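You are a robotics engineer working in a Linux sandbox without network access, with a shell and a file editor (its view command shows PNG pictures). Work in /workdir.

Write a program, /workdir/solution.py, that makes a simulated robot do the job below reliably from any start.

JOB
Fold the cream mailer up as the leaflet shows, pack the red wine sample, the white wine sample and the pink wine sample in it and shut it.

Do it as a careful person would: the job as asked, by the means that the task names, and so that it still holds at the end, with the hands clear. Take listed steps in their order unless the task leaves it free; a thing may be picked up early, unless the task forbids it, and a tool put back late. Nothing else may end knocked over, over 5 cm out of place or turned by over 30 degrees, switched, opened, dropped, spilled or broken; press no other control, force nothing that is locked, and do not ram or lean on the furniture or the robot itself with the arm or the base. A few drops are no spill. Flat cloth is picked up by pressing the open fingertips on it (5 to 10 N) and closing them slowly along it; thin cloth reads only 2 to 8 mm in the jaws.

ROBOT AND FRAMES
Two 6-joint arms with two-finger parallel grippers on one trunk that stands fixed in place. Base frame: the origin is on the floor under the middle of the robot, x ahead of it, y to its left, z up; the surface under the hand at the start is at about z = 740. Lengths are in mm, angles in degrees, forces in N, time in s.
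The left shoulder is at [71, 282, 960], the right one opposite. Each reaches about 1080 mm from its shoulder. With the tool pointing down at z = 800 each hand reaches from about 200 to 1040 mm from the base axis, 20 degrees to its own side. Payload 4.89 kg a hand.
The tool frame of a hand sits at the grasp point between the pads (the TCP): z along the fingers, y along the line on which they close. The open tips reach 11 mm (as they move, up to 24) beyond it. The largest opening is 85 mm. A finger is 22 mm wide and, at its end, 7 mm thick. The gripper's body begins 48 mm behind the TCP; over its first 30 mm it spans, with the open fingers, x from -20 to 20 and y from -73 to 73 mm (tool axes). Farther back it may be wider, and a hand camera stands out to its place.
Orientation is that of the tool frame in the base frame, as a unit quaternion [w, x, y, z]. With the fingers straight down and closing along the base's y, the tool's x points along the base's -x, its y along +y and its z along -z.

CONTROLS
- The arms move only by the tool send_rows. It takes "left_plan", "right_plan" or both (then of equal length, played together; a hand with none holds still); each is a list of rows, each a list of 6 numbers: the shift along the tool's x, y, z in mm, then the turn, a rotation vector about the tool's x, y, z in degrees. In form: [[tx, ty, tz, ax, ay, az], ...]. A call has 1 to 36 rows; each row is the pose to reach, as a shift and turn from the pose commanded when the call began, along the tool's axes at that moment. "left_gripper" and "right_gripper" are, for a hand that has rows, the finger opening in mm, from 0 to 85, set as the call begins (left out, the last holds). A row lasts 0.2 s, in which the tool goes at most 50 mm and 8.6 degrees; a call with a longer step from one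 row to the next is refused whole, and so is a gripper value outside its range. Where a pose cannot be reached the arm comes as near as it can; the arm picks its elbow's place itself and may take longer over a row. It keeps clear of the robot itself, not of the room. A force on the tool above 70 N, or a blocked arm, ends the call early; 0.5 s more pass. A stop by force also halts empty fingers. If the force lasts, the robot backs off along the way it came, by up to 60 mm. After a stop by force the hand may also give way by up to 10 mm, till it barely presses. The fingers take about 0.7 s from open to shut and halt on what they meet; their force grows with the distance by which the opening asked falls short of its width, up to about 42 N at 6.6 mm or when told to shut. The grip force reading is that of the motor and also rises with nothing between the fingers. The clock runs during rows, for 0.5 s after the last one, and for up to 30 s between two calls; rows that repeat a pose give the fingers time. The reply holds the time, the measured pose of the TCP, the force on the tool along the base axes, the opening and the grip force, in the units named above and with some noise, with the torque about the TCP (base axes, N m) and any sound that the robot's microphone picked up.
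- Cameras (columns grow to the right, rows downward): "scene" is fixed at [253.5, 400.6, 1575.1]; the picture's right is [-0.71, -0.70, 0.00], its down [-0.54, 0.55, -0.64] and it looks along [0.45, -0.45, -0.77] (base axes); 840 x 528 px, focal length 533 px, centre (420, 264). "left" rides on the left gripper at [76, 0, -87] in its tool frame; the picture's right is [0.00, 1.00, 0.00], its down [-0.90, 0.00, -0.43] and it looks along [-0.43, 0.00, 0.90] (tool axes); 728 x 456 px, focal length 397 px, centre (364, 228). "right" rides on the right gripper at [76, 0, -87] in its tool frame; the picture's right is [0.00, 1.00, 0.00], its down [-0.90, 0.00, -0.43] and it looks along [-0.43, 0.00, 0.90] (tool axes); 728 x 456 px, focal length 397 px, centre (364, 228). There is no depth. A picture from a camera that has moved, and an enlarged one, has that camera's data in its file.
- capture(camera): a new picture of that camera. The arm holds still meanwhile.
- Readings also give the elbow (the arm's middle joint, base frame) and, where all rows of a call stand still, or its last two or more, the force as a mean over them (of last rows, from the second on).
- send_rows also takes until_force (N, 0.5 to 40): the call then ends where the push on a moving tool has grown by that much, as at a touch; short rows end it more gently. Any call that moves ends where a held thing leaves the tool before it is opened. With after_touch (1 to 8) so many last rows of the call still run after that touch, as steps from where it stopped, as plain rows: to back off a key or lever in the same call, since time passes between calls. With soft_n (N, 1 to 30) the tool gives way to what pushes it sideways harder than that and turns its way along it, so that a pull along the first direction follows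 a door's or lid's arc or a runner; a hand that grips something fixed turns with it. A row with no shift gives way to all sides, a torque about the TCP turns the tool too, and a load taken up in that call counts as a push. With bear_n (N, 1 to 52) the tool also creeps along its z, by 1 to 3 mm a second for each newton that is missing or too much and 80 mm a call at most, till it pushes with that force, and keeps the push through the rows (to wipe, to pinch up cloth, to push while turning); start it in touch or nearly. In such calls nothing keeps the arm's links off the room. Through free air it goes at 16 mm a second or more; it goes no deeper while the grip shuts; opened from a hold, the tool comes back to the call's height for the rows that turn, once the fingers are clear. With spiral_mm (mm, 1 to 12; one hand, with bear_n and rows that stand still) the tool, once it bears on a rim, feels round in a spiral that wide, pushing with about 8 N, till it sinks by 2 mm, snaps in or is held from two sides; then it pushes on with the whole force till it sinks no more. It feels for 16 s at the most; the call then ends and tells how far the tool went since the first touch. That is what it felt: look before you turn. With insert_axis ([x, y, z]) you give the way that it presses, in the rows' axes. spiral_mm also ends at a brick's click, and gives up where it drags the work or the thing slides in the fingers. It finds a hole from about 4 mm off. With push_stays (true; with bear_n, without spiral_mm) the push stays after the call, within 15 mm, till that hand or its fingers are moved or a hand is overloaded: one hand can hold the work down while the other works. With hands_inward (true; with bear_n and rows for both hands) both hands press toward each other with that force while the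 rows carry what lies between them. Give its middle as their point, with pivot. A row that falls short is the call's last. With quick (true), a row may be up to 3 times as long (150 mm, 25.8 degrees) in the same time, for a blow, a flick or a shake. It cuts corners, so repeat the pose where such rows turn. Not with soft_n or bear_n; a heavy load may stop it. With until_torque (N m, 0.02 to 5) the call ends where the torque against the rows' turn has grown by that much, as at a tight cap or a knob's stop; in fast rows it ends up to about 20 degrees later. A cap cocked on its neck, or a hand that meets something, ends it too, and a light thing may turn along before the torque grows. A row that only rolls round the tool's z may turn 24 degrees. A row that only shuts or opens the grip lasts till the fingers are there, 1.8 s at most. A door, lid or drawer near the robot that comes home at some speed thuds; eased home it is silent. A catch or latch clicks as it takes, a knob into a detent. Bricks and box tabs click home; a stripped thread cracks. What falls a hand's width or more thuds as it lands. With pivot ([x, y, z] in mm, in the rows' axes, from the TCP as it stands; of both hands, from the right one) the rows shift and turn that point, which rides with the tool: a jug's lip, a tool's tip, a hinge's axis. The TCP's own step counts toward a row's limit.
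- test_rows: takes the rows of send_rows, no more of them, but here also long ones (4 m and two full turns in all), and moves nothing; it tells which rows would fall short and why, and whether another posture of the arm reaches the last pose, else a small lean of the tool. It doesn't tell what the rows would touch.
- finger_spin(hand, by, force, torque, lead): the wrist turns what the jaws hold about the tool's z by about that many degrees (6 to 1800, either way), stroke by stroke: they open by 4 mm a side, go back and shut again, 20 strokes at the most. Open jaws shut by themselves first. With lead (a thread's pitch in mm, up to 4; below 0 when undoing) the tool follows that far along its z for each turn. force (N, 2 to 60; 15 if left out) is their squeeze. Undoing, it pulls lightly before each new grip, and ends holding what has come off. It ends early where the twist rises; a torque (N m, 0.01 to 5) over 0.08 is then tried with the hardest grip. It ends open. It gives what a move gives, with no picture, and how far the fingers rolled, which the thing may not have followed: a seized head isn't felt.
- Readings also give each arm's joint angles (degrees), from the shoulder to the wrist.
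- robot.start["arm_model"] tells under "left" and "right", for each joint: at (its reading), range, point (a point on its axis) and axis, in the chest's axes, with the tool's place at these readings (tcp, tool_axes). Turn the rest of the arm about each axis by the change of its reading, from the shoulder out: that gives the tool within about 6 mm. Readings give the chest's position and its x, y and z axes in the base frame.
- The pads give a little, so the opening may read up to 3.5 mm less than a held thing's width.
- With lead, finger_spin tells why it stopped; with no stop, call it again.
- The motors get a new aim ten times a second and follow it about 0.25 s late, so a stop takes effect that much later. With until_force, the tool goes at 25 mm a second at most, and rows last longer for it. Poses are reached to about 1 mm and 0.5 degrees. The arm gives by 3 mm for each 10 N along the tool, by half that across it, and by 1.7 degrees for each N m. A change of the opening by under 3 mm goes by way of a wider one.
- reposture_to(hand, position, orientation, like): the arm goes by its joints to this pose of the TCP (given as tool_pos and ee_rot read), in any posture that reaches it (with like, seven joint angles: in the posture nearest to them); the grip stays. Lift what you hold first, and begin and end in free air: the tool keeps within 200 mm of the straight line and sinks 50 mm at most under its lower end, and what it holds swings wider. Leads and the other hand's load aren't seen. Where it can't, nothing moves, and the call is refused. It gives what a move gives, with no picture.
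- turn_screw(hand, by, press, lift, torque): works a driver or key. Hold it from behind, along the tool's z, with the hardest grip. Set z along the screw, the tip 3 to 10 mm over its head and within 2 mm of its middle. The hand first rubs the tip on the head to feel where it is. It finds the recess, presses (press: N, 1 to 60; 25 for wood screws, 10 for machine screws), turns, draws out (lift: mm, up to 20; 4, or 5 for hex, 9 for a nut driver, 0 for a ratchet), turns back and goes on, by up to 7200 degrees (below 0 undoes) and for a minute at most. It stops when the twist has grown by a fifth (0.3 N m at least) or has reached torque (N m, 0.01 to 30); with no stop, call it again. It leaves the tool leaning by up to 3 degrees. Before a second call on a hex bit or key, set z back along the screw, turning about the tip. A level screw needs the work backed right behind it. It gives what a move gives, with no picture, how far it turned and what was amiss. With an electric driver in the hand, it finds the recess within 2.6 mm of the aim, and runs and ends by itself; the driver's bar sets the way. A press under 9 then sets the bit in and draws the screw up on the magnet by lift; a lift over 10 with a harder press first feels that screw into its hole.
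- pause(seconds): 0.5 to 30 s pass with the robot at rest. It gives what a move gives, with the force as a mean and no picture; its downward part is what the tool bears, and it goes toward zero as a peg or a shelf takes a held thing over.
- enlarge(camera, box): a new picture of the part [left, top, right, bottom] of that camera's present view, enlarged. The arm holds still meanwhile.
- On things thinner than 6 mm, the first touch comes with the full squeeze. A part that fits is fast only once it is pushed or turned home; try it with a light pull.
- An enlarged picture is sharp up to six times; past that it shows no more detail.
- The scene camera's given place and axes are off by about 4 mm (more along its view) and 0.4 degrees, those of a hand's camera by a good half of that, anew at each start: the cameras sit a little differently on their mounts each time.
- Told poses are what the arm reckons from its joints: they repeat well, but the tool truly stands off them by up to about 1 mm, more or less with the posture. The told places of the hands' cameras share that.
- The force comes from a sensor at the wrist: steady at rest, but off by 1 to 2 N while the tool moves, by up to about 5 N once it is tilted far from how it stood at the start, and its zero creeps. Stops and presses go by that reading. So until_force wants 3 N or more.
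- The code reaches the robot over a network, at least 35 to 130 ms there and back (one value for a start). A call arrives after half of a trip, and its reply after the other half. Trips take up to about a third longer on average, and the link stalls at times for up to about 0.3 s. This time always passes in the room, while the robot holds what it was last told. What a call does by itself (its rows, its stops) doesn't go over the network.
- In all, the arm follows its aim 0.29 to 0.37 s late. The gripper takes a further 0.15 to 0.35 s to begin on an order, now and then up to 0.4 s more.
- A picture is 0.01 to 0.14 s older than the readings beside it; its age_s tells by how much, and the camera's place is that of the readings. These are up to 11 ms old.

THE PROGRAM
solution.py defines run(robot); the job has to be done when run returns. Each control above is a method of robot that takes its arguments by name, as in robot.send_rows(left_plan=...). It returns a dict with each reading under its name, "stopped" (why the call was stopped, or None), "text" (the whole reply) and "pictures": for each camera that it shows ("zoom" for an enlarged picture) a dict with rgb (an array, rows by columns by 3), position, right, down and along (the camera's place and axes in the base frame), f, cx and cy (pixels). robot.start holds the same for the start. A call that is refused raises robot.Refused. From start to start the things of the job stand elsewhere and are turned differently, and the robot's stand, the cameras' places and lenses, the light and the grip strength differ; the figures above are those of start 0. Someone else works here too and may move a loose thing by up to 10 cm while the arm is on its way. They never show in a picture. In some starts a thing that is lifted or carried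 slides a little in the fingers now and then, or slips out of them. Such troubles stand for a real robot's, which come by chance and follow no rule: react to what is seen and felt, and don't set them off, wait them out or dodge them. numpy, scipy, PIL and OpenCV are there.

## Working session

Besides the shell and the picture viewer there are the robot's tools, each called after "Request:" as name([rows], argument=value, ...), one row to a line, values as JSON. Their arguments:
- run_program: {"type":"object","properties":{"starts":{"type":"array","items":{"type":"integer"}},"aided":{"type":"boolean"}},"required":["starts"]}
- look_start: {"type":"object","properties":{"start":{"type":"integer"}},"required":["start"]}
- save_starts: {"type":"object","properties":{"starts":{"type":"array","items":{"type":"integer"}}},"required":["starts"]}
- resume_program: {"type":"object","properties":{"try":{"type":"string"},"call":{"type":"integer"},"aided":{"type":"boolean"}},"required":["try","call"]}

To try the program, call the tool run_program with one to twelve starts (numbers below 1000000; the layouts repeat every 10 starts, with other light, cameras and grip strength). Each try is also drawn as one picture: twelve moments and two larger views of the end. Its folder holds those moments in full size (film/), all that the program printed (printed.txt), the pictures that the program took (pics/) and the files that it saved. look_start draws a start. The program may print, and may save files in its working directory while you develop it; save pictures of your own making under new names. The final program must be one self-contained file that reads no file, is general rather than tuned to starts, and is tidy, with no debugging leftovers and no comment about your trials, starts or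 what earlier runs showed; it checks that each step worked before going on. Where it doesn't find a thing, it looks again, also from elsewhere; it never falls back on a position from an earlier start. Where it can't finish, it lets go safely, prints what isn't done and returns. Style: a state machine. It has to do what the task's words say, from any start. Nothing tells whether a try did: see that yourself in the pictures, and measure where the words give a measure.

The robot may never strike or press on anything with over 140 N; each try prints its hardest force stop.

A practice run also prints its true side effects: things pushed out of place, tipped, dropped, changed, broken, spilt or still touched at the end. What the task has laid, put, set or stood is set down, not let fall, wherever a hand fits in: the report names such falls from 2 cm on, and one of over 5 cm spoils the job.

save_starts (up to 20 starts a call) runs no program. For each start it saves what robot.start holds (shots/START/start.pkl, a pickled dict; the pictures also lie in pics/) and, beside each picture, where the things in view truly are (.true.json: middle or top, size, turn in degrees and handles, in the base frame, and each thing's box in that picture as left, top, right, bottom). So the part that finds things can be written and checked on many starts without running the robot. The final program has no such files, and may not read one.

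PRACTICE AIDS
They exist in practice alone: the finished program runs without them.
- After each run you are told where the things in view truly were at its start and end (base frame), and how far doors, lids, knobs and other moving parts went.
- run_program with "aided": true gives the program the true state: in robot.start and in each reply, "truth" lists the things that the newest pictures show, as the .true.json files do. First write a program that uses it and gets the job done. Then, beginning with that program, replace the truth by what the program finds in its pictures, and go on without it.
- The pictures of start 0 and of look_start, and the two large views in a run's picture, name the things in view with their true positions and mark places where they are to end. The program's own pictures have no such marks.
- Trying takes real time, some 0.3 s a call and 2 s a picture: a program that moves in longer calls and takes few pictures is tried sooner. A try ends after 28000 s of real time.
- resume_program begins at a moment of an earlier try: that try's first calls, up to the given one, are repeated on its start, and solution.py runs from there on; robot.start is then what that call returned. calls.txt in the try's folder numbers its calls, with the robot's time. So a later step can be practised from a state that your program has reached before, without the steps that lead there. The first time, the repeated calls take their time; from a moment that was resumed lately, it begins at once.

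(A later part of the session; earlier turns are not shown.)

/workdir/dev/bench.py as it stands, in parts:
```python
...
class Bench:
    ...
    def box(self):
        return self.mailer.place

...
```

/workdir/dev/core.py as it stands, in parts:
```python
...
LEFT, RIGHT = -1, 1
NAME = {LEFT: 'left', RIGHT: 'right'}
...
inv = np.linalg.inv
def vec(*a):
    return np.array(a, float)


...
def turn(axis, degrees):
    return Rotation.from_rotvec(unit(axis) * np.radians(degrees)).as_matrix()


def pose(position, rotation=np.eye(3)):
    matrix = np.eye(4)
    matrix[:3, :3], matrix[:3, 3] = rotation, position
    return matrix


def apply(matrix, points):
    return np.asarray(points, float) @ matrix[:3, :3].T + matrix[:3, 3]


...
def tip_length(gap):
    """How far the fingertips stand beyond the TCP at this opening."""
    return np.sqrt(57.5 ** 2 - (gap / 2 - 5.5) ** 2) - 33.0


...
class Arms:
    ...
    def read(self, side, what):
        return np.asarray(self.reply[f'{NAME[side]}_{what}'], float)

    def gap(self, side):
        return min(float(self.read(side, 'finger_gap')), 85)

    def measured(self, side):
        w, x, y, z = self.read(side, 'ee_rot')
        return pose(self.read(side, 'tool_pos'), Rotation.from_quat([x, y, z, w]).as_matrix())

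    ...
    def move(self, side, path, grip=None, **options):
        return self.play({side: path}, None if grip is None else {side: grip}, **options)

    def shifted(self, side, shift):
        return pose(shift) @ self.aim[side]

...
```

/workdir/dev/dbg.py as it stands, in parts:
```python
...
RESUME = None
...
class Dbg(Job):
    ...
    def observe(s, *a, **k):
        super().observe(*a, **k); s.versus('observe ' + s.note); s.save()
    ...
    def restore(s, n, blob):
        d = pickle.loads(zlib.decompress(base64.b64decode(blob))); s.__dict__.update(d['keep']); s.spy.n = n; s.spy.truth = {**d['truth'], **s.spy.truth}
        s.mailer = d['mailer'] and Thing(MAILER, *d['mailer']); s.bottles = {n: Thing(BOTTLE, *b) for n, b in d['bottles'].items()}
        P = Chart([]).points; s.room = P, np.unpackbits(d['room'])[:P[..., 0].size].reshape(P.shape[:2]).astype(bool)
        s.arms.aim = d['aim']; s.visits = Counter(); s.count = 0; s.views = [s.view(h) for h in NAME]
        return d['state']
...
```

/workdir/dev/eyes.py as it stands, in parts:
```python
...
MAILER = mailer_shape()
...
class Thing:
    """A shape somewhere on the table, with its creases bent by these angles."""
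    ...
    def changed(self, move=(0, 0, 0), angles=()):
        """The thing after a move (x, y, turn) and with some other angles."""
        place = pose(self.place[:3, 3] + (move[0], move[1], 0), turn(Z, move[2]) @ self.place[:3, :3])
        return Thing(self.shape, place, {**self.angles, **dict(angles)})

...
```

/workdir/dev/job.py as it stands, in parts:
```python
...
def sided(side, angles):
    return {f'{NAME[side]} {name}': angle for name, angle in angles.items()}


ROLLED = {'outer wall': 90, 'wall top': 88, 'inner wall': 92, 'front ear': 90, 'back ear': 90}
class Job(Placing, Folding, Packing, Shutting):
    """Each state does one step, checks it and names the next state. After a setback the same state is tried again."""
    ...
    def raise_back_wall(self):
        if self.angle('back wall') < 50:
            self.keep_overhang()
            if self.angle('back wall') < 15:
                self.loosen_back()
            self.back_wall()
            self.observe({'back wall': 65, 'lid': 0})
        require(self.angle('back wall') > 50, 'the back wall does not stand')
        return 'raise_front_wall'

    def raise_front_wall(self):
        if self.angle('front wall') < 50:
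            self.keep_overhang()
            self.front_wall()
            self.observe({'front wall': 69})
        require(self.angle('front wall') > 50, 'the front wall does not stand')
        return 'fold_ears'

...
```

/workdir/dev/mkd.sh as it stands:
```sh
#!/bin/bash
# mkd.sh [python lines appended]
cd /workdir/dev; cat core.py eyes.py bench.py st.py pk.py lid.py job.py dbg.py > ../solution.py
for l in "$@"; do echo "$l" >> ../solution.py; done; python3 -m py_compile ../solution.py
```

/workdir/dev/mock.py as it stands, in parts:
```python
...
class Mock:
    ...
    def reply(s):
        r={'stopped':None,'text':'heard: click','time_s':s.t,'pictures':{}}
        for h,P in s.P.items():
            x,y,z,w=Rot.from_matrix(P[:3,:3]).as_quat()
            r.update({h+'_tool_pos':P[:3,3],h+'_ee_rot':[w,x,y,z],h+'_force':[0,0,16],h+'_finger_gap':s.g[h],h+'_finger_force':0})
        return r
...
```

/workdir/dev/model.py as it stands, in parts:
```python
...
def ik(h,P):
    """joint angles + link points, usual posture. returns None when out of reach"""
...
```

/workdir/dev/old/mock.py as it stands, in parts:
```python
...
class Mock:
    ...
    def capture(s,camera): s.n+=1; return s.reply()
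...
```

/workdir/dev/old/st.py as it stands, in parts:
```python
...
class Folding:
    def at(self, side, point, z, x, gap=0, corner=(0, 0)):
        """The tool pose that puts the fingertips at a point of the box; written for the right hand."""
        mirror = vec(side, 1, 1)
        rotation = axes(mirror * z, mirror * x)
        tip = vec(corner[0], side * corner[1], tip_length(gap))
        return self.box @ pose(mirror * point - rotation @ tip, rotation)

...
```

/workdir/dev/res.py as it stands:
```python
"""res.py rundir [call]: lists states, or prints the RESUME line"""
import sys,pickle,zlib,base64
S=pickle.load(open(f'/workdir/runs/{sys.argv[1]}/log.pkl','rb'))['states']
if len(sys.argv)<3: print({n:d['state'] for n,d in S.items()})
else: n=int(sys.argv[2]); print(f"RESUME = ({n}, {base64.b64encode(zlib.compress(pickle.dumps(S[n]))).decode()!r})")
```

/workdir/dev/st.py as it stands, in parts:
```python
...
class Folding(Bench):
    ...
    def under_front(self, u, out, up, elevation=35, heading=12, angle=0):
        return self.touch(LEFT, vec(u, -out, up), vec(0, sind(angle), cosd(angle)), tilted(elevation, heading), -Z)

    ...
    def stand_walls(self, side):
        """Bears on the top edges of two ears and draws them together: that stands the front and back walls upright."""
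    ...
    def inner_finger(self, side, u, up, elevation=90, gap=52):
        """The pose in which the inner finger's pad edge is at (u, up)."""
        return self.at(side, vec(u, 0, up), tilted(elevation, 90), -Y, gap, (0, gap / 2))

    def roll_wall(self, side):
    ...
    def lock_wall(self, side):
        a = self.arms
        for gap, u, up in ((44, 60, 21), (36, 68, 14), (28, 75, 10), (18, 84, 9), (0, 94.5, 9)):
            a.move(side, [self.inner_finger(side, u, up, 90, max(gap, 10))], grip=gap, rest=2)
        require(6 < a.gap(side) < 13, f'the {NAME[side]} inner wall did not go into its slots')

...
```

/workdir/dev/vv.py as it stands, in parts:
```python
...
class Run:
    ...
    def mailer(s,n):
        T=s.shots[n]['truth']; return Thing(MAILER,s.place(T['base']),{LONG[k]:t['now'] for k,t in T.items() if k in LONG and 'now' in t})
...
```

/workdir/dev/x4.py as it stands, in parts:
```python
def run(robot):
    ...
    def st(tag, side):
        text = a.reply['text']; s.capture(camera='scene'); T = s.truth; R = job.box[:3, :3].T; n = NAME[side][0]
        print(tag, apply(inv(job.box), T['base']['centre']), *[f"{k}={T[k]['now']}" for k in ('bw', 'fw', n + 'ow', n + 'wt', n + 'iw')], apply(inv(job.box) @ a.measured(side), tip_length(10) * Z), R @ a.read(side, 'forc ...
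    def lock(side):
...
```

```bash
cd /workdir/dev; cat > t.py <<'E'
from vv import *
import model as M
class R: pass
j=Job.__new__(Job)
for lane in (-60,-20,0,20,40,50,60):
    j.mailer=Thing(MAILER,pose((605.5+28,lane,740),turn(Z,-90)))
    for tag,P in (('fw',j.under_front(60,145,-18)),('bw',j.under_front(35,145,-18)),('fw h30',j.under_front(60,145,-18,35,30)),('fw e45',j.under_front(60,145,-18,45,12)),('fw h0',j.under_front(60,145,-18,35,0))):
        k=M.ik('left',P); c=k['caps']
        print(lane,tag,round(k['D']),k['q'].round(),'w1',c[2][1].round(),'w2',c[3][1].round(),'wc',c[4][1].round(),'el',c[2][0].round())
E
python3 t.py; grep -h "make_room edge" ../runs/*/trace.txt | awk '{print $4,$6}' | sort | uniq -c; grep -n "chest\|joint" ../runs/036_start12/calls.txt | head -3; head -c 600 ../runs/036_start12/calls.txt
```

```text
-60 fw 384 [ 43.  59. 124. 234. 115. -19.] w1 [308. 183. 788.] w2 [223.  89. 788.] wc [269.  47. 866.] el [ 324.  169. 1180.]
-60 bw 403 [ 45.  59. 121. 230. 116. -20.] w1 [313. 157. 789.] w2 [224.  67. 789.] wc [269.  22. 866.] el [ 312.  158. 1181.]
-60 fw h30 353 [ 32.  60. 129. 244.  92.  -1.] w1 [314. 250. 784.] w2 [246. 143. 784.] wc [294. 112. 866.] el [ 368.  216. 1171.]
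-60 fw e45 372 [ 41.  51. 126. 218. 110. -21.] w1 [322. 186. 836.] w2 [240.  90. 836.] wc [297.  41. 902.] el [ 306.  200. 1228.]
-60 fw h0 410 [ 47.  58. 120. 222. 127. -32.] w1 [309. 139. 796.] w2 [215.  53. 796.] wc [264.  -0. 866.] el [ 298.  151. 1188.]
-20 fw 354 [ 38.  60. 129. 241. 111. -16.] w1 [299. 225. 787.] w2 [221. 124. 787.] wc [269.  87. 866.] el [ 345.  189. 1174.]
-20 bw 372 [ 41.  59. 126. 236. 113. -18.] w1 [305. 199. 788.] w2 [222. 103. 788.] wc [269.  62. 866.] el [ 331.  176. 1178.]
-20 fw h30 324 [ 27.  62. 133. 250.  87.   2.] w1 [300. 291. 784.] w2 [243. 178. 784.] wc [294. 152. 866.] el [ 391.  246. 1162.]
-20 fw e45 341 [ 36.  51. 131. 224. 107. -18.] w1 [312. 227. 835.] w2 [237. 124. 835.] wc [297.  81. 902.] el [ 323.  219. 1227.]
-20 fw h0 379 [ 44.  58. 125. 229. 124. -29.] w1 [301. 180. 794.] w2 [214.  88. 794.] wc [264.  40. 866.] el [ 316.  166. 1185.]
0 fw 339 [ 35.  60. 131. 244. 109. -14.] w1 [293. 245. 786.] w2 [220. 142. 786.] wc [269. 107. 866.] el [ 357.  200. 1170.]
0 bw 357 [ 39.  60. 128. 240. 112. -16.] w1 [300. 219. 787.] w2 [221. 120. 787.] wc [269.  82. 866.] el [ 342.  186. 1175.]
0 fw h30 311 [ 23.  62. 136. 253.  85.   4.] w1 [292. 312. 784.] w2 [241. 195. 784.] wc [294. 172. 866.] el [ 403.  264. 1157.]
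0 fw e45 326 [ 34.  51. 133. 227. 105. -16.] w1 [306. 247. 834.] w2 [236. 141. 834.] wc [297. 101. 902.] el [ 332.  230. 1225.]
0 fw h0 364 [ 42.  58. 127. 233. 123. -27.] w1 [297. 200. 793.] w2 [213. 105. 793.] wc [264.  60. 866.] el [ 326.  175. 1183.]
20 fw 325 [ 33.  61. 133. 248. 107. -12.] w1 [287. 266. 786.] w2 [219. 159. 786.] wc [269. 127. 866.] el [ 369.  213. 1165.]
20 bw 343 [ 36.  60. 131. 243. 110. -14.] w1 [295. 240. 786.] w2 [220. 138. 786.] wc [269. 102. 866.] el [ 354.  197. 1171.]
20 fw h30 297 [ 20.  63. 138. 256.  82.   6.] w1 [283. 331. 784.] w2 [240. 212. 784.] wc [294. 192. 866.] el [ 415.  283. 1150.]
20 fw e45 311 [ 31.  52. 135. 231. 103. -14.] w1 [300. 267. 834.] w2 [235. 158. 834.] wc [297. 121. 902.] el [ 343.  241. 1223.]
20 fw h0 349 [ 39.  59. 130. 236. 121. -25.] w1 [293. 221. 792.] w2 [212. 122. 792.] wc [264.  80. 866.] el [ 337.  184. 1179.]
40 fw 311 [ 30.  62. 135. 251. 104. -10.] w1 [280. 286. 785.] w2 [218. 176. 785.] wc [269. 147. 866.] el [ 383.  228. 1159.]
40 bw 329 [ 33.  61. 133. 247. 107. -13.] w1 [289. 261. 786.] w2 [219. 155. 786.] wc [269. 122. 866.] el [ 366.  210. 1167.]
40 fw h30 285 [ 16.  65. 139. 258.  79.   8.] w1 [274. 350. 785.] w2 [238. 229. 785.] wc [294. 212. 866.] el [ 426.  306. 1143.]
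40 fw e45 297 [ 28.  52. 138. 234. 101. -12.] w1 [293. 287. 833.] w2 [233. 175. 833.] wc [297. 141. 902.] el [ 353.  254. 1219.]
40 fw h0 335 [ 37.  60. 132. 240. 119. -23.] w1 [287. 241. 790.] w2 [211. 139. 790.] wc [264. 100. 866.] el [ 350.  195. 1175.]
50 fw 305 [ 28.  63. 136. 253. 103.  -9.] w1 [277. 296. 785.] w2 [217. 184. 785.] wc [269. 157. 866.] el [ 390.  236. 1155.]
50 bw 322 [ 32.  61. 134. 249. 106. -12.] w1 [286. 271. 786.] w2 [218. 163. 786.] wc [269. 132. 866.] el [ 373.  217. 1164.]
50 fw h30 279 [ 14.  65. 140. 259.  77.   9.] w1 [268. 360. 785.] w2 [237. 237. 785.] wc [294. 222. 866.] el [ 432.  318. 1139.]
50 fw e45 290 [ 27.  53. 139. 235. 100. -11.] w1 [290. 297. 833.] w2 [233. 183. 833.] wc [297. 151. 902.] el [ 359.  262. 1217.]
50 fw h0 328 [ 35.  60. 133. 242. 118. -22.] w1 [285. 251. 790.] w2 [211. 148. 790.] wc [264. 110. 866.] el [ 356.  201. 1172.]
60 fw 298 [ 26.  63. 137. 255. 102.  -8.] w1 [273. 306. 785.] w2 [217. 193. 785.] wc [269. 167. 866.] el [ 397.  245. 1152.]
60 bw 315 [ 30.  62. 135. 250. 105. -11.] w1 [282. 281. 785.] w2 [218. 172. 785.] wc [269. 142. 866.] el [ 379.  224. 1161.]
60 fw h30 273 [ 12.  66. 141. 261.  76.  10.] w1 [263. 369. 785.] w2 [236. 245. 785.] wc [294. 232. 866.] el [ 437.  331. 1134.]
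60 fw e45 283 [ 25.  53. 140. 237.  99.  -9.] w1 [286. 306. 833.] w2 [232. 191. 833.] wc [297. 161. 902.] el [ 365.  269. 1215.]
60 fw h0 322 [ 34.  61. 134. 244. 117. -21.] w1 [282. 261. 789.] w2 [211. 156. 789.] wc [264. 120. 866.] el [ 362.  207. 1169.]
      1 605.5 -20
      1 605.5 -50
      1 605.5 -60
      1 605.5 0
      1 605.5 10
      1 605.5 20
      1 605.5 50
      2 607.5 20
      1 655.5 -10
1 2.5 s send_rows
2 2.6 s capture
3 2.8 s capture
4 5.3 s send_rows
5 5.4 s capture
6 5.5 s capture
7 7.5 s send_rows
8 7.6 s capture
9 7.7 s capture
10 13.3 s test_rows
11 15.7 s send_rows
12 17.8 s send_rows
13 17.9 s capture
14 20.4 s send_rows
15 20.5 s capture
16 22.5 s send_rows
17 24.1 s send_rows
18 26.2 s send_rows
19 27.4 s send_rows
20 29.5 s send_rows
21 31.0 s send_rows
22 33.1 s send_rows
23 36.0 s send_rows
24 36.1 s test_rows
25 38.5 s send_rows
26 41.4 s send_rows
27 41.5 s capture
28 44.2 s send_rows
29 44.3 s capture
30 46.6 s send_rows
31 48.2 s send_rows
32 50.2 s send_row
```

View /workdir/runs/036_start12/film/11.png

```text
The path /workdir/runs/036_start12/film/11.png does not exist. Please provide a valid path.
```

```bash
ls /workdir/runs/036_start12 /workdir/runs/036_start12/film
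```

```text
/workdir/runs/036_start12:
calls.txt
film
film.png
log.pkl
pics
printed.txt
solution.py
trace.txt

/workdir/runs/036_start12/film:
00_0s.png
01_13s.png
02_26s.png
03_44s.png
04_56s.png
05_69s.png
06_81s.png
07_94s.png
08_109s.png
09_133s.png
10_150s.png
11_166s.png
```

```bash
cd /workdir/runs; for r in 036_start11 036_start14 036_start16 036_start17 036_start18; do echo $r; grep -E "lock_wall|seat_walls|carry_box" $r/trace.txt | head -17 | sed -e 's/  */ /g' | cut -c1-230; done; cat 037_start16/printed.txt | cut -c1-220;  cat 038_start16/printed.txt | cut -c1-220
```

```text
036_start11
#140 t=276 lock_wall | l*[-81.9 -1.5 22.7] F[0.1 0.4 1.6] g43.9 | r[98.1 0.6 52.6] F[0.6 0.1 7.1] g16.0 
#141 t=278 lock_wall | l*[-86.1 -1. 15.2] F[0.5 0.1 1.4] g36.0 | r[98.1 0.6 52.6] F[0.7 0. 7.4] g16.0 
#142 t=279 lock_wall | l*[-89.1 -0.5 11.9] F[0.4 0.5 3.1] g28.9 | r[98.1 0.6 52.6] F[1. 0. 7.6] g16.0 
#143 t=281 lock_wall | l*[-93.2 -0.1 12.4] F[-2.1 -1.2 4.8] g22.1 | r[98.1 0.7 52.5] F[0.1 0.5 6.9] g16.0 
#144 t=283 lock_wall | l*[-100.8 -0.5 12.6] F[-3. -0.7 6.9] g9.2 | r[98.1 0.8 52.8] F[0.1 0.2 7.3] g16.0 
#151 t=300 lock_wall | l[-98. -4.4 12.4] F[-1. -0.4 5.1] g9.2 | r*[84.1 0. 23.1] F[ 5.6 -1.5 6.1] g44.5 
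#152 t=301 lock_wall | l[-98. -4.5 12.5] F[ 0.1 -0.4 1.2] g9.2 | r*[88. -0.1 16.3] F[-0.6 -0.3 0.1] g37.1 ['stopped in row 3 (right hand): the held thing left the tool; the commanded pose is now the measured one']
#153 t=303 lock_wall | l*[-99.4 -3.8 12.2] F[-2.3 -0.9 8.5] g9.2 | r*[86.4 0.7 15.3] F[2.5 0.3 1.2] g37.1 
#154 t=304 lock_wall | l[-99.3 -3.8 12.2] F[-4. -1.4 8.2] g9.2 | r*[90.5 0.7 12.7] F[4. 0.9 5.2] g28.6 
#155 t=305 lock_wall | l[-99.3 -3.8 12.1] F[-4.4 -0.8 9. ] g9.2 | r*[94.2 1. 11.9] F[ 4.8 -1.3 5.4] g22.1 
#156 t=307 lock_wall | l[-99. -3.6 12.1] F[-3. -0.9 8.3] g9.2 | r*[100.7 0.7 11.7] F[ 4. -0.7 7.5] g9.5 
#157 t=308 carry_box | l*[-100.5 47.1 12.4] F[-3.3 -1.8 7.1] g9.2 | r*[98.7 56.6 11.9] F[ 4. -2. 4.8] g9.5 
#158 t=310 seat_walls | l*[-98.8 0.3 9.7] F[-0.3 0. -0.2] g30.3 | r*[98.4 0.5 10.4] F[ 0.2 0.1 -0.1] g29.9 
#159 t=311 seat_walls | l*[-98.2 -0.1 84.3] F[-0.5 -0.5 -0.4] g30.3 | r*[98.3 0.2 84.8] F[0.6 0.4 0.1] g29.9 
#160 t=312 seat_walls | l*[-98.3 -0.3 71.4] F[0. 0. 0.] g0.0 | r*[98.2 0.4 72.5] F[ 0.2 -0.5 0.4] g0.0 
#161 t=315 seat_walls | l*[-97.5 -0.1 67.8] F[-0.5 -6. 24.5] g0.0 | r*[97.4 0.2 67.3] F[ 1.3 -4. 23.8] g0.0 ['heard: click, click, click, click']
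#162 t=317 seat_walls | l*[-98.4 0.2 71.1] F[-0.4 -0.5 -0.5] g0.0 | r*[98. 0.4 71.7] F[-0.1 0.2 0.2] g0.0 
036_start14
#166 t=323 lock_wall | l*[-81.3 -0.6 21.6] F[ 0.4 -0.4 1.8] g44.7 | r[98.2 1.3 51.9] F[0.1 0.6 5.4] g16.4 
#167 t=324 lock_wall | l*[-85.3 -0.1 14.2] F[0.2 0.7 2.7] g35.9 | r[98.2 1.2 51.9] F[0.1 0.3 5.4] g16.4 
#168 t=326 lock_wall | l*[-88.4 0.1 12.1] F[-0.4 -0. 5. ] g28.9 | r[98.2 1.1 52.1] F[ 0.3 -0.1 6.1] g16.4 
#169 t=328 lock_wall | l*[-92.8 0.2 12.1] F[-1.7 -0.2 7.6] g21.6 | r[97.8 0.6 51.6] F[-0.1 0.4 6.2] g16.9 
#170 t=330 lock_wall | l*[-98.5 0.3 12. ] F[2.4 2.3 7. ] g9.1 | r[98.4 0.8 51.3] F[-0.5 0.4 5.1] g17.9 
#177 t=347 lock_wall | l[-97.7 -1.5 11.9] F[-3. -0.4 9.8] g9.1 | r*[84.9 0.9 23.7] F[ 6.2 -1. 6.3] g44.5 
#178 t=350 lock_wall | l[-99. -1.3 11.8] F[-7. -0.1 10.7] g9.1 | r*[87.3 0.6 14.8] F[3.6 0.4 4. ] g36.9 
#179 t=351 lock_wall | l[-99. -1.3 11.8] F[-7.1 -1. 10.5] g9.1 | r*[91.3 0.5 12.8] F[ 6.6 -0.2 8.3] g28.9 
#180 t=353 lock_wall | l[-98.9 -1.3 11.8] F[-6.9 0.4 7.8] g9.1 | r*[94.2 0.6 12.9] F[ 6.6 -2. 10. ] g23.7 
#181 t=354 lock_wall | l[-98.3 -1.3 11.8] F[-5.4 0.1 7.5] g9.1 | r*[101.6 0.7 12.4] F[ 6.3 -1.2 10.5] g9.1 
#182 t=356 carry_box | l*[-93.9 47.8 12. ] F[-7.9 -2.1 7.1] g9.1 | r*[106. 53.9 12.4] F[ 4.7 -3.3 10.4] g9.1 
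#183 t=358 seat_walls | l*[-97.4 -0.1 9.5] F[-1.3 0. 1.2] g29.9 | r*[98.1 0.9 9.2] F[-0.1 0.2 0.7] g30.4 
#184 t=360 seat_walls | l*[-97.7 -0.4 84.9] F[-1. -0.4 1. ] g29.9 | r*[98. 0.6 84.3] F[-0.3 0.4 0.2] g30.4 
#185 t=362 seat_walls | l*[-97.4 -0.3 72.1] F[-1.2 0.3 0.5] g0.0 | r*[98. 0.3 71.8] F[0. 0.5 0.8] g0.0 
#186 t=365 seat_walls | l*[-97.1 -0.2 67.4] F[-1.2 -6. 25.6] g0.0 | r*[97.2 0.4 67.5] F[ 1.1 -4. 25.6] g0.0 ['heard: click, click, click, click']
#187 t=366 seat_walls | l*[-97.3 -0.1 71.8] F[-0.4 -0.2 0.3] g0.0 | r*[97.8 0.3 70.9] F[-0.4 0.6 -0.2] g0.0 
#188 t=367 seat_walls | l*[-98.5 -0.2 149.9] F[-1.2 -0.2 -0.1] g0.0 | r*[ 98.2 0.7 149.8] F[-0.5 0.2 -0.3] g0.0 
036_start16
#138 t=281 lock_wall | l*[-83.2 -0.3 21.9] F[1.3 0. 0.1] g44.9 | r[98.1 0.9 53.3] F[ 0.3 -0.5 3. ] g17.6 ['stopped in row 3 (left hand): the held thing left the tool; the commanded pose is now the measured one']
#139 t=282 lock_wall | l*[-82.7 0. 21.7] F[-0.5 -0.4 1.3] g44.9 | r*[98. 0.6 52.6] F[-0.4 0.2 8.5] g17.2 
#140 t=284 lock_wall | l*[-86.2 0.3 14.5] F[1.2 0.1 1.1] g36.3 | r[98.2 0.6 52.6] F[-0.1 -0. 9.3] g17.2 
#141 t=286 lock_wall | l*[-89.6 0.3 10.1] F[-0.2 0.5 0.2] g28.4 | r[98.2 0.6 52.6] F[ 0.5 -0.2 9.1] g17.2 
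#142 t=287 lock_wall | l*[-93.5 -0.4 8.7] F[ 1.7 -0.7 -1.1] g18.7 | r[98.4 0.6 52.5] F[ 0.5 -0.5 8.8] g17.2 
#143 t=289 lock_wall | l*[-99.7 -0.2 8.5] F[2.3 0. 0.1] g9.2 | r[98.4 0.7 52.4] F[0.5 0.3 8.8] g17.2 
#150 t=306 lock_wall | l[-100.2 -2.3 8.4] F[-2.1 -0.1 -0.1] g9.2 | r*[82.7 -0.1 21.1] F[3.1 0.2 4.1] g44.0 
#151 t=308 lock_wall | l[-100.4 -2.4 8.5] F[-3.5 0.2 0. ] g9.2 | r*[87.2 0.1 14.7] F[4.3 0.3 4.8] g34.1 
#152 t=310 lock_wall | l[-100.3 -2.3 8.4] F[-3.4 -0.3 0.2] g9.2 | r*[90. -0.3 8. ] F[3.8 0.6 0.6] g29.3 ['stopped in row 3 (right hand): the held thing left the tool; the commanded pose is now the measured one']
#153 t=311 lock_wall | l*[-100.3 -2.2 9.2] F[-6.7 -0.1 0.1] g9.2 | r*[89.9 0.4 10. ] F[ 6.4 -0.6 -0.3] g29.3 
#154 t=313 lock_wall | l[-100.4 -2.2 8.9] F[-6.4 0.3 0.1] g9.2 | r*[94.3 0.6 9.1] F[5.7 0. 0.3] g21.1 
#155 t=315 lock_wall | l[-100. -2.2 9.2] F[-5.3 0.3 0. ] g9.2 | r*[100.5 0.2 9.3] F[5.2 0.3 0.4] g9.2 
#156 t=317 carry_box | l*[-99.1 47.4 9.6] F[-5.4 0.1 -0.6] g9.2 | r*[101.5 53. 8.8] F[ 5. -0.5 0.5] g9.2 
#157 t=319 seat_walls | l*[-97. -0. 10.7] F[ 0.4 -0.5 0.5] g30.4 | r*[96.6 -0.1 10.9] F[0.1 0.2 0.3] g30.4 
#158 t=320 seat_walls | l*[-97. -0.4 85. ] F[ 0.3 -0.3 -0.5] g30.8 | r*[96.4 -0. 86. ] F[ 0.1 0.2 -0.3] g30.4 
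#159 t=322 seat_walls | l*[-99.7 -0.5 69.3] F[-3.6 0.2 0.2] g18.0 | r*[97.7 0.5 74.1] F[3.8 0.6 3.5] g0.0 ['heard: click, click']
#160 t=325 seat_walls | l*[-101. -0.2 54.8] F[-8.8 -0.2 0.3] g16.1 | r*[97.1 1.2 66.2] F[ 3.2 -1. 21.2] g0.0 
036_start17
#140 t=278 lock_wall | l*[-82.1 -0.4 21.5] F[-1. -1.4 2.1] g44.7 | r[97.6 0.4 52.1] F[ 0.6 -0.4 6.5] g17.7 
#141 t=279 lock_wall | l*[-86.5 -0.1 15. ] F[-1.6 1.1 2.6] g35.9 | r[97.6 0.4 52.1] F[ 0.8 -0.1 6.7] g17.7 
#142 t=280 lock_wall | l*[-90.4 -0.1 10.6] F[-2.3 0.9 2.8] g26.8 | r[97.4 0.7 52.3] F[ 0.4 -0.5 7.1] g17.7 
#143 t=281 lock_wall | l*[-93.1 -0.4 9.8] F[0.1 0.7 1.9] g17.2 | r[97.5 0.7 52.3] F[ 0.4 -0.4 6.9] g17.7 
#144 t=283 lock_wall | l*[-98.8 -0.6 9.8] F[2.5 0.9 2.2] g9.1 | r[97.4 0.8 52.7] F[ 0.2 -0.3 7.7] g17.2 
#151 t=300 lock_wall | l[-100.3 -2.9 9.6] F[-2.2 -2.3 3.4] g9.1 | r*[82.6 -0.1 21.6] F[1.2 0.2 2.9] g44.5 
#152 t=302 lock_wall | l[-101. -2.7 9.8] F[-1.2 1. 1.3] g9.1 | r*[86.2 0.3 14.1] F[ 1.6 -0.4 0.3] g35.1 
#153 t=304 lock_wall | l[-101.1 -2.8 9.8] F[-2.6 -1.1 4.5] g9.1 | r*[89.8 0. 10.9] F[ 2.1 -1.5 3.8] g29.1 
#154 t=306 lock_wall | l[-100.9 -2.7 9.8] F[-2.1 -0.1 2.8] g9.1 | r*[92.8 0.7 11.4] F[ 4.2 -3.5 6.8] g22.9 
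#155 t=307 lock_wall | l[-100.8 -2.8 9.8] F[-0.8 0.6 2.2] g9.1 | r*[99.4 0.6 11.3] F[ 1.5 -1.8 7.6] g9.6 
#156 t=309 carry_box | l*[-100.6 48.6 9.6] F[-2.1 -0.1 4. ] g9.1 | r*[99.7 58. 11.3] F[ 0.7 -3.7 6.3] g9.6 
#157 t=310 seat_walls | l*[-98.1 -0.5 9.4] F[-0.4 -0.5 -0.3] g30.4 | r*[98.3 0.6 9.1] F[ 0.6 -0.3 -0.3] g30.4 
#158 t=311 seat_walls | l*[-98. -0.5 85. ] F[-0. -0.3 -1.2] g30.4 | r*[98.3 0.5 84.2] F[ 0.3 -0. -0.9] g30.4 
#159 t=313 seat_walls | l*[-101.1 -0.4 69.1] F[-4.7 0.1 0.1] g9.6 | r*[99.5 1.2 73.6] F[ 4.7 -0.3 4.6] g9.6 
#160 t=316 seat_walls | l*[-100.9 -0.1 51.8] F[-6.7 0. 0. ] g9.1 | r*[99.3 1.8 56.6] F[ 7. -0.7 3.9] g9.6 
#160 !! SETBACK the side walls were not felt under the fingers ['seat_walls']
#168 t=332 seat_walls | l*[-97.6 0.1 84.4] F[-0.8 -0.3 -0.3] g0.0 | r*[97.4 0.7 84. ] F[-0.1 0.6 -0.3] g0.0 
036_start18
#154 t=311 lock_wall | l*[-81.8 -0.4 22.4] F[-0. 0.1 3.3] g44.5 | r[98.5 0.8 52.2] F[0.3 0.4 5.8] g16.4 
#155 t=313 lock_wall | l*[-85.5 -0.4 14.6] F[ 0.7 -1. 1.7] g36.9 | r[98.5 0.9 52.2] F[0.2 0.4 5.8] g16.4 
#156 t=314 lock_wall | l*[-89.4 0.1 11.7] F[-0.6 -2. 4.9] g29.1 | r[98.4 0.8 52.3] F[-0.1 0.6 5.9] g16.4 
#157 t=316 lock_wall | l*[-92.5 0.3 12.2] F[ 0.3 -1.5 6.9] g23.7 | r[98.2 0.5 51.8] F[0.6 0.3 5.4] g17.7 
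#158 t=318 lock_wall | l*[-99.4 0.7 12.1] F[2.2 0.1 4.8] g9.1 | r[98.5 0.7 52.2] F[-0. 0.4 6.1] g17.9 
#165 t=337 lock_wall | l[-98.9 -1.5 12. ] F[-0.7 -1.3 7.4] g9.1 | r*[83.6 0.9 22.8] F[ 4.3 -0.2 5.6] g45.2 
#166 t=339 lock_wall | l[-99.7 -1.1 12. ] F[-3.3 -1.7 8.5] g9.1 | r*[87.4 0.4 13.5] F[3.9 0.6 1.5] g36.9 
#167 t=342 lock_wall | l[-101.2 -1.1 12.1] F[-7.2 -0.8 8.4] g9.1 | r*[90.7 0.7 11. ] F[ 8. -1.1 5.2] g26.8 
#168 t=344 lock_wall | l[-99.8 -1.3 12. ] F[-2.9 0.1 7. ] g9.1 | r*[94.1 0.7 9.7] F[4.8 0.1 3.2] g23.7 
#169 t=345 lock_wall | l[-99.6 -1.4 12. ] F[-2.6 -1.2 5.8] g9.1 | r*[101.3 0.6 9.8] F[ 5.6 -0.4 4.5] g9.1 
#170 t=347 carry_box | l*[-100.5 50.3 12. ] F[-4.7 -0.1 6.5] g9.1 | r*[100.4 54.5 10. ] F[ 5.1 -3.2 5. ] g9.1 
#171 t=348 seat_walls | l*[-98. 0.3 9.8] F[-0.2 -0.1 -0.6] g30.4 | r*[97.4 0.6 9.6] F[0.2 0.4 0.5] g30.4 
#172 t=350 seat_walls | l*[-98.1 -0.1 85.1] F[ 0.4 0.2 -0.3] g30.4 | r*[97.4 1.1 84.1] F[ 0.3 0.1 -0.2] g30.4 
#173 t=351 seat_walls | l*[-97.8 0.1 72.1] F[ 0.9 -0. 0.3] g0.0 | r*[97.7 0.6 71.2] F[0.1 0.3 0. ] g0.0 
#174 t=354 seat_walls | l*[-97.3 0.1 66.8] F[ 0.8 -3.2 24.9] g0.0 | r*[96.7 0.9 67.6] F[ 0.2 -3.8 27.2] g0.0 ['heard: click, click, click, click']
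#175 t=355 seat_walls | l*[-97.4 -0.6 71.9] F[ 0.2 -0.3 0.3] g0.0 | r*[97.4 0.5 70.9] F[ 0.1 0.7 -0.1] g0.0 
#176 t=356 seat_walls | l*[-97.5 -0.6 149.9] F[-0.1 0. -0.6] g0.0 | r*[ 97.7 0.3 149.6] F[-0.2 0.8 -0.5] g0.0 
locked [1.4 0.1] bw=87.2 fw=92.0 low=90.0 lwt=69.2 liw=110.9 [-98.7  -0.1  10.6] [ 2.4 -1.1  3.5] 9.2 []
loose [ 1.4 -0.9] bw=87.2 fw=92.0 low=89.9 lwt=69.3 liw=109.2 [-98.2  -0.4  10.6] [ 2.1 -0.3 -0.4] 10.8 []
leaned [-2.7 14. ] bw=87.2 fw=92.0 low=90.0 lwt=68.4 liw=111.6 [-99.5  34.6  38.5] [ 0.1 -3.4 -0.5] 12.1 []
touch True [ 0.3 14.1] bw=87.2 fw=92.0 low=90.3 lwt=68.5 liw=111.5 [-99.3  34.2  23. ] [-1.3 -3.5  1.9] 11.7 []
deeper [ 0.3 13.1] bw=87.2 fw=92.0 low=90.4 lwt=68.8 liw=111.2 [-99.  34.  23.] [-0.4 -3.3  3.9] 11.7 []
deeper [ 0.3 13.1] bw=87.2 fw=92.0 low=90.4 lwt=69.3 liw=110.7 [-98.9  34.   22.9] [-0.6 -5.1  8.7] 11.2 []
deeper [ 0.3 13.1] bw=87.2 fw=92.0 low=90.4 lwt=70.3 liw=109.7 [-98.9  34.   22.8] [-0.8 -5.5 10.5] 11.7 []
deeper [ 0.3 13.1] bw=87.2 fw=92.0 low=90.4 lwt=71.6 liw=108.5 [-98.9  34.   22.5] [-0.7 -5.6 12.6] 11.7 []
eased [-0.7 13.1] bw=87.2 fw=92.0 low=90.3 lwt=72.0 liw=108.1 [-99.2  33.4  25.6] [ 0.9 -3.1 -1.2] 11.2 []
pinched [-0.7 14.1] bw=87.2 fw=92.0 low=90.1 lwt=72.0 liw=108.2 [-99.2  33.7  25.7] [ 0.2 -4.9 -1. ] 10.8 []
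locked [ 0.  -3.8] bw=84.2 fw=85.9 row=90.2 rwt=70.4 riw=109.6 [100.4   0.1  10.6] [ 3.4 -0.6  7.3] 9.7 []
loose [ 1.  -3.7] bw=84.2 fw=85.9 row=89.7 rwt=74.6 riw=104.6 [100.7  -0.1  10.8] [ 0.4  0.5 -0.1] 10.3 []
leaned [ 1.  -1.7] bw=84.2 fw=85.9 row=89.7 rwt=77.1 riw=102.1 [99.9 34.6 36.9] [ 2.8 -1.9 -0.6] 10.8 []
touch True [ 1.  -2.7] bw=84.2 fw=85.9 row=89.6 rwt=80.4 riw=98.9 [99.9 34.1 22.3] [ 2.1 -1.   1.6] 10.8 ['heard: click, click']
deeper [ 1.  -2.7] bw=84.2 fw=85.9 row=89.6 rwt=80.4 riw=98.9 [99.8 34.1 22.5] [ 1.9 -0.9  3. ] 10.8 []
deeper [ 1.  -2.7] bw=84.2 fw=85.9 row=89.6 rwt=80.4 riw=98.9 [99.9 34.1 22. ] [ 2.2 -1.   6.4] 10.8 []
deeper [ 1.  -2.7] bw=84.2 fw=85.9 row=89.7 rwt=80.4 riw=98.9 [99.8 34.  21.8] [ 1.9 -0.7  9.5] 10.8 []
deeper [ 1.  -2.7] bw=84.2 fw=85.9 row=89.7 rwt=80.4 riw=98.8 [99.6 34.1 21.9] [ 2.7 -0.8 11.1] 10.8 []
eased [ 1.  -2.7] bw=83.3 fw=85.9 row=89.6 rwt=80.4 riw=98.8 [99.6 34.9 25.7] [ 1.8 -1.  -0.9] 10.8 []
pinched [ 1.  -2.7] bw=83.3 fw=85.9 row=89.7 rwt=80.5 riw=99.9 [100.   34.8  25.6] [ 3.4 -1.3 -0.4] 9.7 []
locked [-2.6  0.   2. ] bw=86.8 fw=90.6 low=89.1 lwt=93.0 liw=70.1 [-97.4  -0.9  27.4] [5.  0.5 0.9] 20.9 20.8 []
21 [-2.6  0.   1. ] bw=86.8 fw=90.6 low=89.1 lwt=92.5 liw=70.8 [-97.7  -0.9  27.4] [ 2.1 -5.2 17.1] 20.9 20.5 []
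15 [-2.6  0.   1. ] bw=86.8 fw=90.6 low=89.1 lwt=92.1 liw=71.4 [-97.7  -0.7  27.3] [ 0.9 -7.8 29.5] 20.9 20.5 []
9 [-2.6  0.   1. ] bw=86.8 fw=90.6 low=89.1 lwt=91.6 liw=72.0 [-97.3   0.4  23.6] [ 2.5 -6.  32.4] 21.6 21.8 []
4 [-2.6  0.   1. ] bw=86.8 fw=90.6 low=89.1 lwt=90.9 liw=73.0 [-96.8   1.3  20.1] [ 2.6 -5.2 35.8] 22.4 23.6 []
eased [-2.6  0.   1. ] bw=86.8 fw=90.6 low=89.1 lwt=89.6 liw=74.9 [-96.9   1.4  20.1] [ 5.2 -1.8 22.4] 22.0 23.4 []
pinched [-2.6  0.   1. ] bw=86.8 fw=90.6 low=89.1 lwt=89.2 liw=75.5 [-97.    1.5  20.1] [ 4.7 -2.8 23.7] 22.0 23.1 []
locked [ 3.  -1.4  1. ] bw=84.2 fw=83.6 row=89.2 rwt=80.6 riw=87.6 [99.7  0.6 27.4] [1.3 0.  2.3] 17.6 17.8 []
21 [ 3.  -1.4  1. ] bw=84.2 fw=83.6 row=89.5 rwt=79.6 riw=88.8 [99.6  0.6 27.4] [ 2.5 -3.6 15.5] 17.6 17.5 []
15 [ 3.  -1.4  1. ] bw=84.2 fw=83.6 row=89.7 rwt=78.7 riw=89.9 [99.6  1.4 25.1] [ 2.9 -4.5 23.9] 18.0 18.1 []
9 [ 3.  -1.4  1. ] bw=84.2 fw=83.6 row=90.1 rwt=72.4 riw=99.9 [100.    2.1  16.6] [ 5.7 -0.  18.4] 16.5 14.4 []
4 [ 3.  -1.4  1. ] bw=84.2 fw=83.6 row=90.3 rwt=76.9 riw=103.3 [103.1   1.6   6.3] [10.7  0.3  9. ] 9.7 15.6 []
eased [ 3.1 -2.4  2. ] bw=84.2 fw=83.6 row=90.3 rwt=76.8 riw=103.5 [102.7   0.6   7.4] [10.   1.3 -0.8] 9.7 15.3 []
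pinched [ 3.1 -2.4  2. ] bw=84.2 fw=83.6 row=90.3 rwt=76.8 riw=103.5 [102.6   0.5   7.4] [10.   0.9 -1.1] 9.2 15.7 []
```

```bash
cd /workdir/dev; cp st.py old/st_036.py; cp job.py old/job_036.py; cat > x5.py <<'E'
def run(robot):
    job = Dbg(robot); a = job.arms; s = job.spy; job.restore(*RESUME)
    def st(tag, side):
        text = a.reply['text']; s.capture(camera='scene'); T = s.truth; R = job.box[:3, :3].T; n = NAME[side][0]
        print(tag, apply(inv(job.box), T['base']['centre'])[:2], *[f"{k}={T[k]['now']}" for k in ('bw', 'fw', n + 'ow', n + 'wt', n + 'iw')], apply(inv(job.box) @ a.measured(side), tip_length(10) * Z), R @ a.read(side, 'force'), a.gap(side), a.read(side, 'finger_force'), [l for l in text.split('\n') if 'heard' in l])
    def lock(side):
        job.lock_wall(side); st('locked', side)
        a.move(side, [job.inner_finger(side, 94.5, 0, 90, 10)], speed=2, rest=2); st('preload', side)
        for g in (4.5, 7.6, 10.7):
            a.move(side, [a.aim[side]], grip=g, rest=3); st(g, side)
        a.move(side, [job.inner_finger(side, 94.5, 6, 90, 10)], grip=0, speed=2, rest=2); st('pinched', side)
    job.stand_walls(RIGHT); st('stood', LEFT); job.roll_wall(LEFT); st('rolled', LEFT); lock(LEFT)
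    a.move(RIGHT, [a.shifted(RIGHT, 80 * Z), job.at(RIGHT, vec(190, -10, 190), -Z, X - Y)])
    job.mailer = job.mailer.changed(angles={**sided(LEFT, ROLLED), 'front wall': 83, 'back wall': 83})
    job.observe(sides=[RIGHT])
    job.roll_wall(RIGHT); lock(RIGHT)
E
./mkd.sh "$(python3 res.py 036_start16 125)" "$(cat x5.py)"; python3 res.py 036_start17
```

```text
{0: 'survey', 9: 'make_room', 23: 'place_blank', 37: 'raise_back_wall', 56: 'raise_front_wall', 69: 'fold_ears', 101: 'raise_outer_walls', 127: 'roll_inner_walls', 156: 'seat_tabs', 167: 'seat_tabs', 181: 'seat_tabs', 192: 'seat_tabs', 203: 'seat_tabs', 214: 'seat_tabs'}
```

Request:
resume_program(try="036_start16", call=125, aided=true)

```text
start 16: the program ran to its end; ended at 335 s after 56 calls; force stops 0; side effects: club box is still touched; club box right side is still touched; club box right inner is still touched; club box left side is still touched; club box left inner is still touched; picture: runs/039_start16/film.png
truly, at the start (base frame, mm): cream mailer middle [754.0, 69.0, 741.0], turned -52.0 degrees; red wine sample middle [709.0, 401.0, 748.0], turned -114.0 degrees; cream mailer inside top [757.0, 72.0, 743.0], turned -52.0 degrees; white wine sample middle [888.0, 410.0, 748.0], turned -69.0 degrees; pink wine sample middle [749.0, -397.0, 748.0], turned 177.0 degrees; cream mailer left inner wall middle [626.0, 232.0, 741.0], turned to 0.0 degrees (shut 90.0, open 0.0); cream mailer left wall top middle [647.0, 204.0, 741.0], turned to -0.0 degrees (shut 90.0, open 0.0); cream mailer left front ear middle [605.0, 113.0, 741.0], turned to -0.0 degrees (shut 90.0, open 0.0); cream mailer left outer wall middle [670.0, 176.0, 741.0], turned to -0.0 degrees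 (shut 90.0, open 0.0); cream mailer front wall middle [683.0, 13.0, 741.0], turned to 0.0 degrees (shut 90.0, open 0.0); cream mailer right front ear middle [761.0, -85.0, 741.0], turned to -0.0 degrees (shut 90.0, open 0.0); cream mailer left back ear middle [746.0, 224.0, 741.0], turned to 0.0 degrees (shut 90.0, open 0.0); cream mailer right outer wall middle [838.0, -38.0, 741.0], turned to -0.0 degrees (shut 90.0, open 0.0); cream mailer right wall top middle [860.0, -66.0, 741.0], turned to 0.0 degrees (shut 90.0, open 0.0); cream mailer right inner wall middle [882.0, -94.0, 741.0], turned to 0.0 degrees (shut 90.0, open 0.0); cream mailer left lid wing middle [824.0, 272.0, 741.0], turned to 0.0 degrees (shut 90.0, open 0.0)
truly, at the end (base frame, mm): cream mailer middle [639.0, 21.0, 743.0], turned -91.0 degrees; red wine sample middle [709.0, 401.0, 748.0], turned -114.0 degrees; cream mailer inside top [643.0, 21.0, 744.0], turned -91.0 degrees; white wine sample middle [888.0, 410.0, 748.0], turned -69.0 degrees; pink wine sample middle [749.0, -397.0, 748.0], turned 177.0 degrees; cream mailer left outer wall middle [640.0, 124.0, 775.0], turned to 90.1 degrees (shut 90.0, open 0.0); cream mailer left inner wall middle [640.0, 118.0, 777.0], turned to 99.3 degrees (shut 90.0, open 0.0); cream mailer right outer wall middle [637.0, -82.0, 776.0], turned to 89.9 degrees (shut 90.0, open 0.0); cream mailer right inner wall middle [638.0, -76.0, 777.0], turned to 98.4 degrees (shut 90.0, open 0.0); cream mailer left front ear middle [608.0, 121.0, 773.0], turned to 89.6 degrees (shut 90.0, open 0.0); cream mailer left back ear middle [673.0, 121.0, 775.0], turned to 89.6 degrees (shut 90.0, open 0.0); cream mailer right back ear middle [671.0, -80.0, 775.0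], turned to 89.6 degrees (shut 90.0, open 0.0); cream mailer right front ear middle [606.0, -79.0, 774.0], turned to 89.6 degrees (shut 90.0, open 0.0); cream mailer left wall top middle [640.0, 121.0, 808.0], turned to 81.1 degrees (shut 90.0, open 0.0); cream mailer right wall top middle [638.0, -79.0, 809.0], turned to 82.0 degrees (shut 90.0, open 0.0); cream mailer left lid wing middle [704.0, 137.0, 865.0], turned to 0.1 degrees (shut 90.0, open 0.0)
truly, parts that move: cream mailer left inner wall turns from 90 (shut) to 0 (open) degrees: 0 at the start, 0 to 110.2 on the way, 99.3 at the end; cream mailer left wall top turns from 90 (shut) to 0 (open) degrees: -0 at the start, -0 to 99 on the way, 81.1 at the end; cream mailer left front ear turns from 90 (shut) to 0 (open) degrees: -0 at the start, -0 to 90 on the way, 89.6 at the end; cream mailer left outer wall turns from 90 (shut) to 0 (open) degrees: -0 at the start, -0 to 90.4 on the way, 90.1 at the end; cream mailer front wall turns from 90 (shut) to 0 (open) degrees: 0 at the start, 0 to 92.3 on the way, 91.1 at the end; cream mailer right front ear turns from 90 (shut) to 0 (open) degrees: -0 at the start, -0 to 90.3 on the way, 89.6 at the end; cream mailer left back ear turns from 90 (shut) to 0 (open) degrees: 0 at the start, 0 to 90 on the way, 89.6 at the end; cream mailer right outer wall turns from 90 (shut) to 0 (open) degrees: -0 at the start, -0 to 90.4 on the way, 89.9 at the end
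stood [-1.6 -1. ] bw=87.2 fw=92.3 low=43.9 lwt=1.3 liw=1.4 [-189.1  -32.6  309.8] [ 0.9 -0.5 -1.1] 0.0 18.5 []
rolled [-1.6 -1. ] bw=87.2 fw=92.3 low=89.9 lwt=92.1 liw=41.2 [-83.   -0.   24.5] [ 0.6 -0.3  1.2] 51.9 0.5 []
locked [0.4 0.1] bw=87.2 fw=92.3 low=90.0 lwt=69.8 liw=110.2 [-99.6   0.3  11.6] [-1.7 -1.2  7.4] 9.2 14.5 []
preload [0.4 0.1] bw=87.2 fw=92.3 low=89.9 lwt=80.0 liw=100.4 [-99.6   0.8   8.3] [-0.8 -1.2 19.5] 9.2 24.0 ['heard: click, click']
4.5 [0.4 0.1] bw=87.2 fw=92.3 low=89.8 lwt=80.0 liw=100.4 [-99.5   0.6   8.4] [ 0.5 -0.6 -0.1] 9.2 14.7 []
7.6 [0.4 0.1] bw=87.2 fw=92.3 low=89.8 lwt=80.0 liw=100.3 [-99.6   1.2   8.3] [0.4 0.7 1.7] 9.2 5.1 []
10.7 [0.4 0.1] bw=87.2 fw=92.3 low=89.7 lwt=80.1 liw=99.3 [-99.5   0.5   8.2] [ 1.3 -0.4 -0.3] 10.8 0.0 []
pinched [0.4 0.1] bw=87.2 fw=92.3 low=89.8 lwt=81.0 liw=99.4 [-99.6   0.4   5.7] [-2.2  0.6  0.2] 9.2 23.8 []
locked [-0.1 -1.9] bw=88.1 fw=91.1 row=90.2 rwt=70.8 riw=109.3 [100.1   0.3  10.1] [4.8 0.4 3.2] 9.2 16.8 []
preload [-0.1 -1.9] bw=88.1 fw=91.1 row=90.3 rwt=80.0 riw=100.3 [100.1   0.4   8.9] [ 6.9 -3.8 18.9] 9.7 16.7 ['heard: click, click']
4.5 [-0.1 -1.9] bw=88.1 fw=91.1 row=90.3 rwt=80.0 riw=100.3 [100.    0.5   8.8] [ 6.9 -3.6 18.5] 9.7 17.0 []
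7.6 [-0.1 -1.9] bw=88.1 fw=91.1 row=90.3 rwt=81.0 riw=99.3 [100.1   0.4   2.9] [ 4.8 -0.6  6.6] 9.7 8.2 []
10.7 [-0.1 -1.9] bw=88.1 fw=91.1 row=89.7 rwt=81.3 riw=98.5 [99.7  0.5  2.5] [ 4.5 -1.6  6.5] 10.3 1.7 []
pinched [-0.1 -1.9] bw=88.1 fw=91.1 row=89.9 rwt=82.0 riw=98.4 [100.1  -0.2   4.7] [ 4.7  0.3 -0.8] 9.2 19.0 []
```

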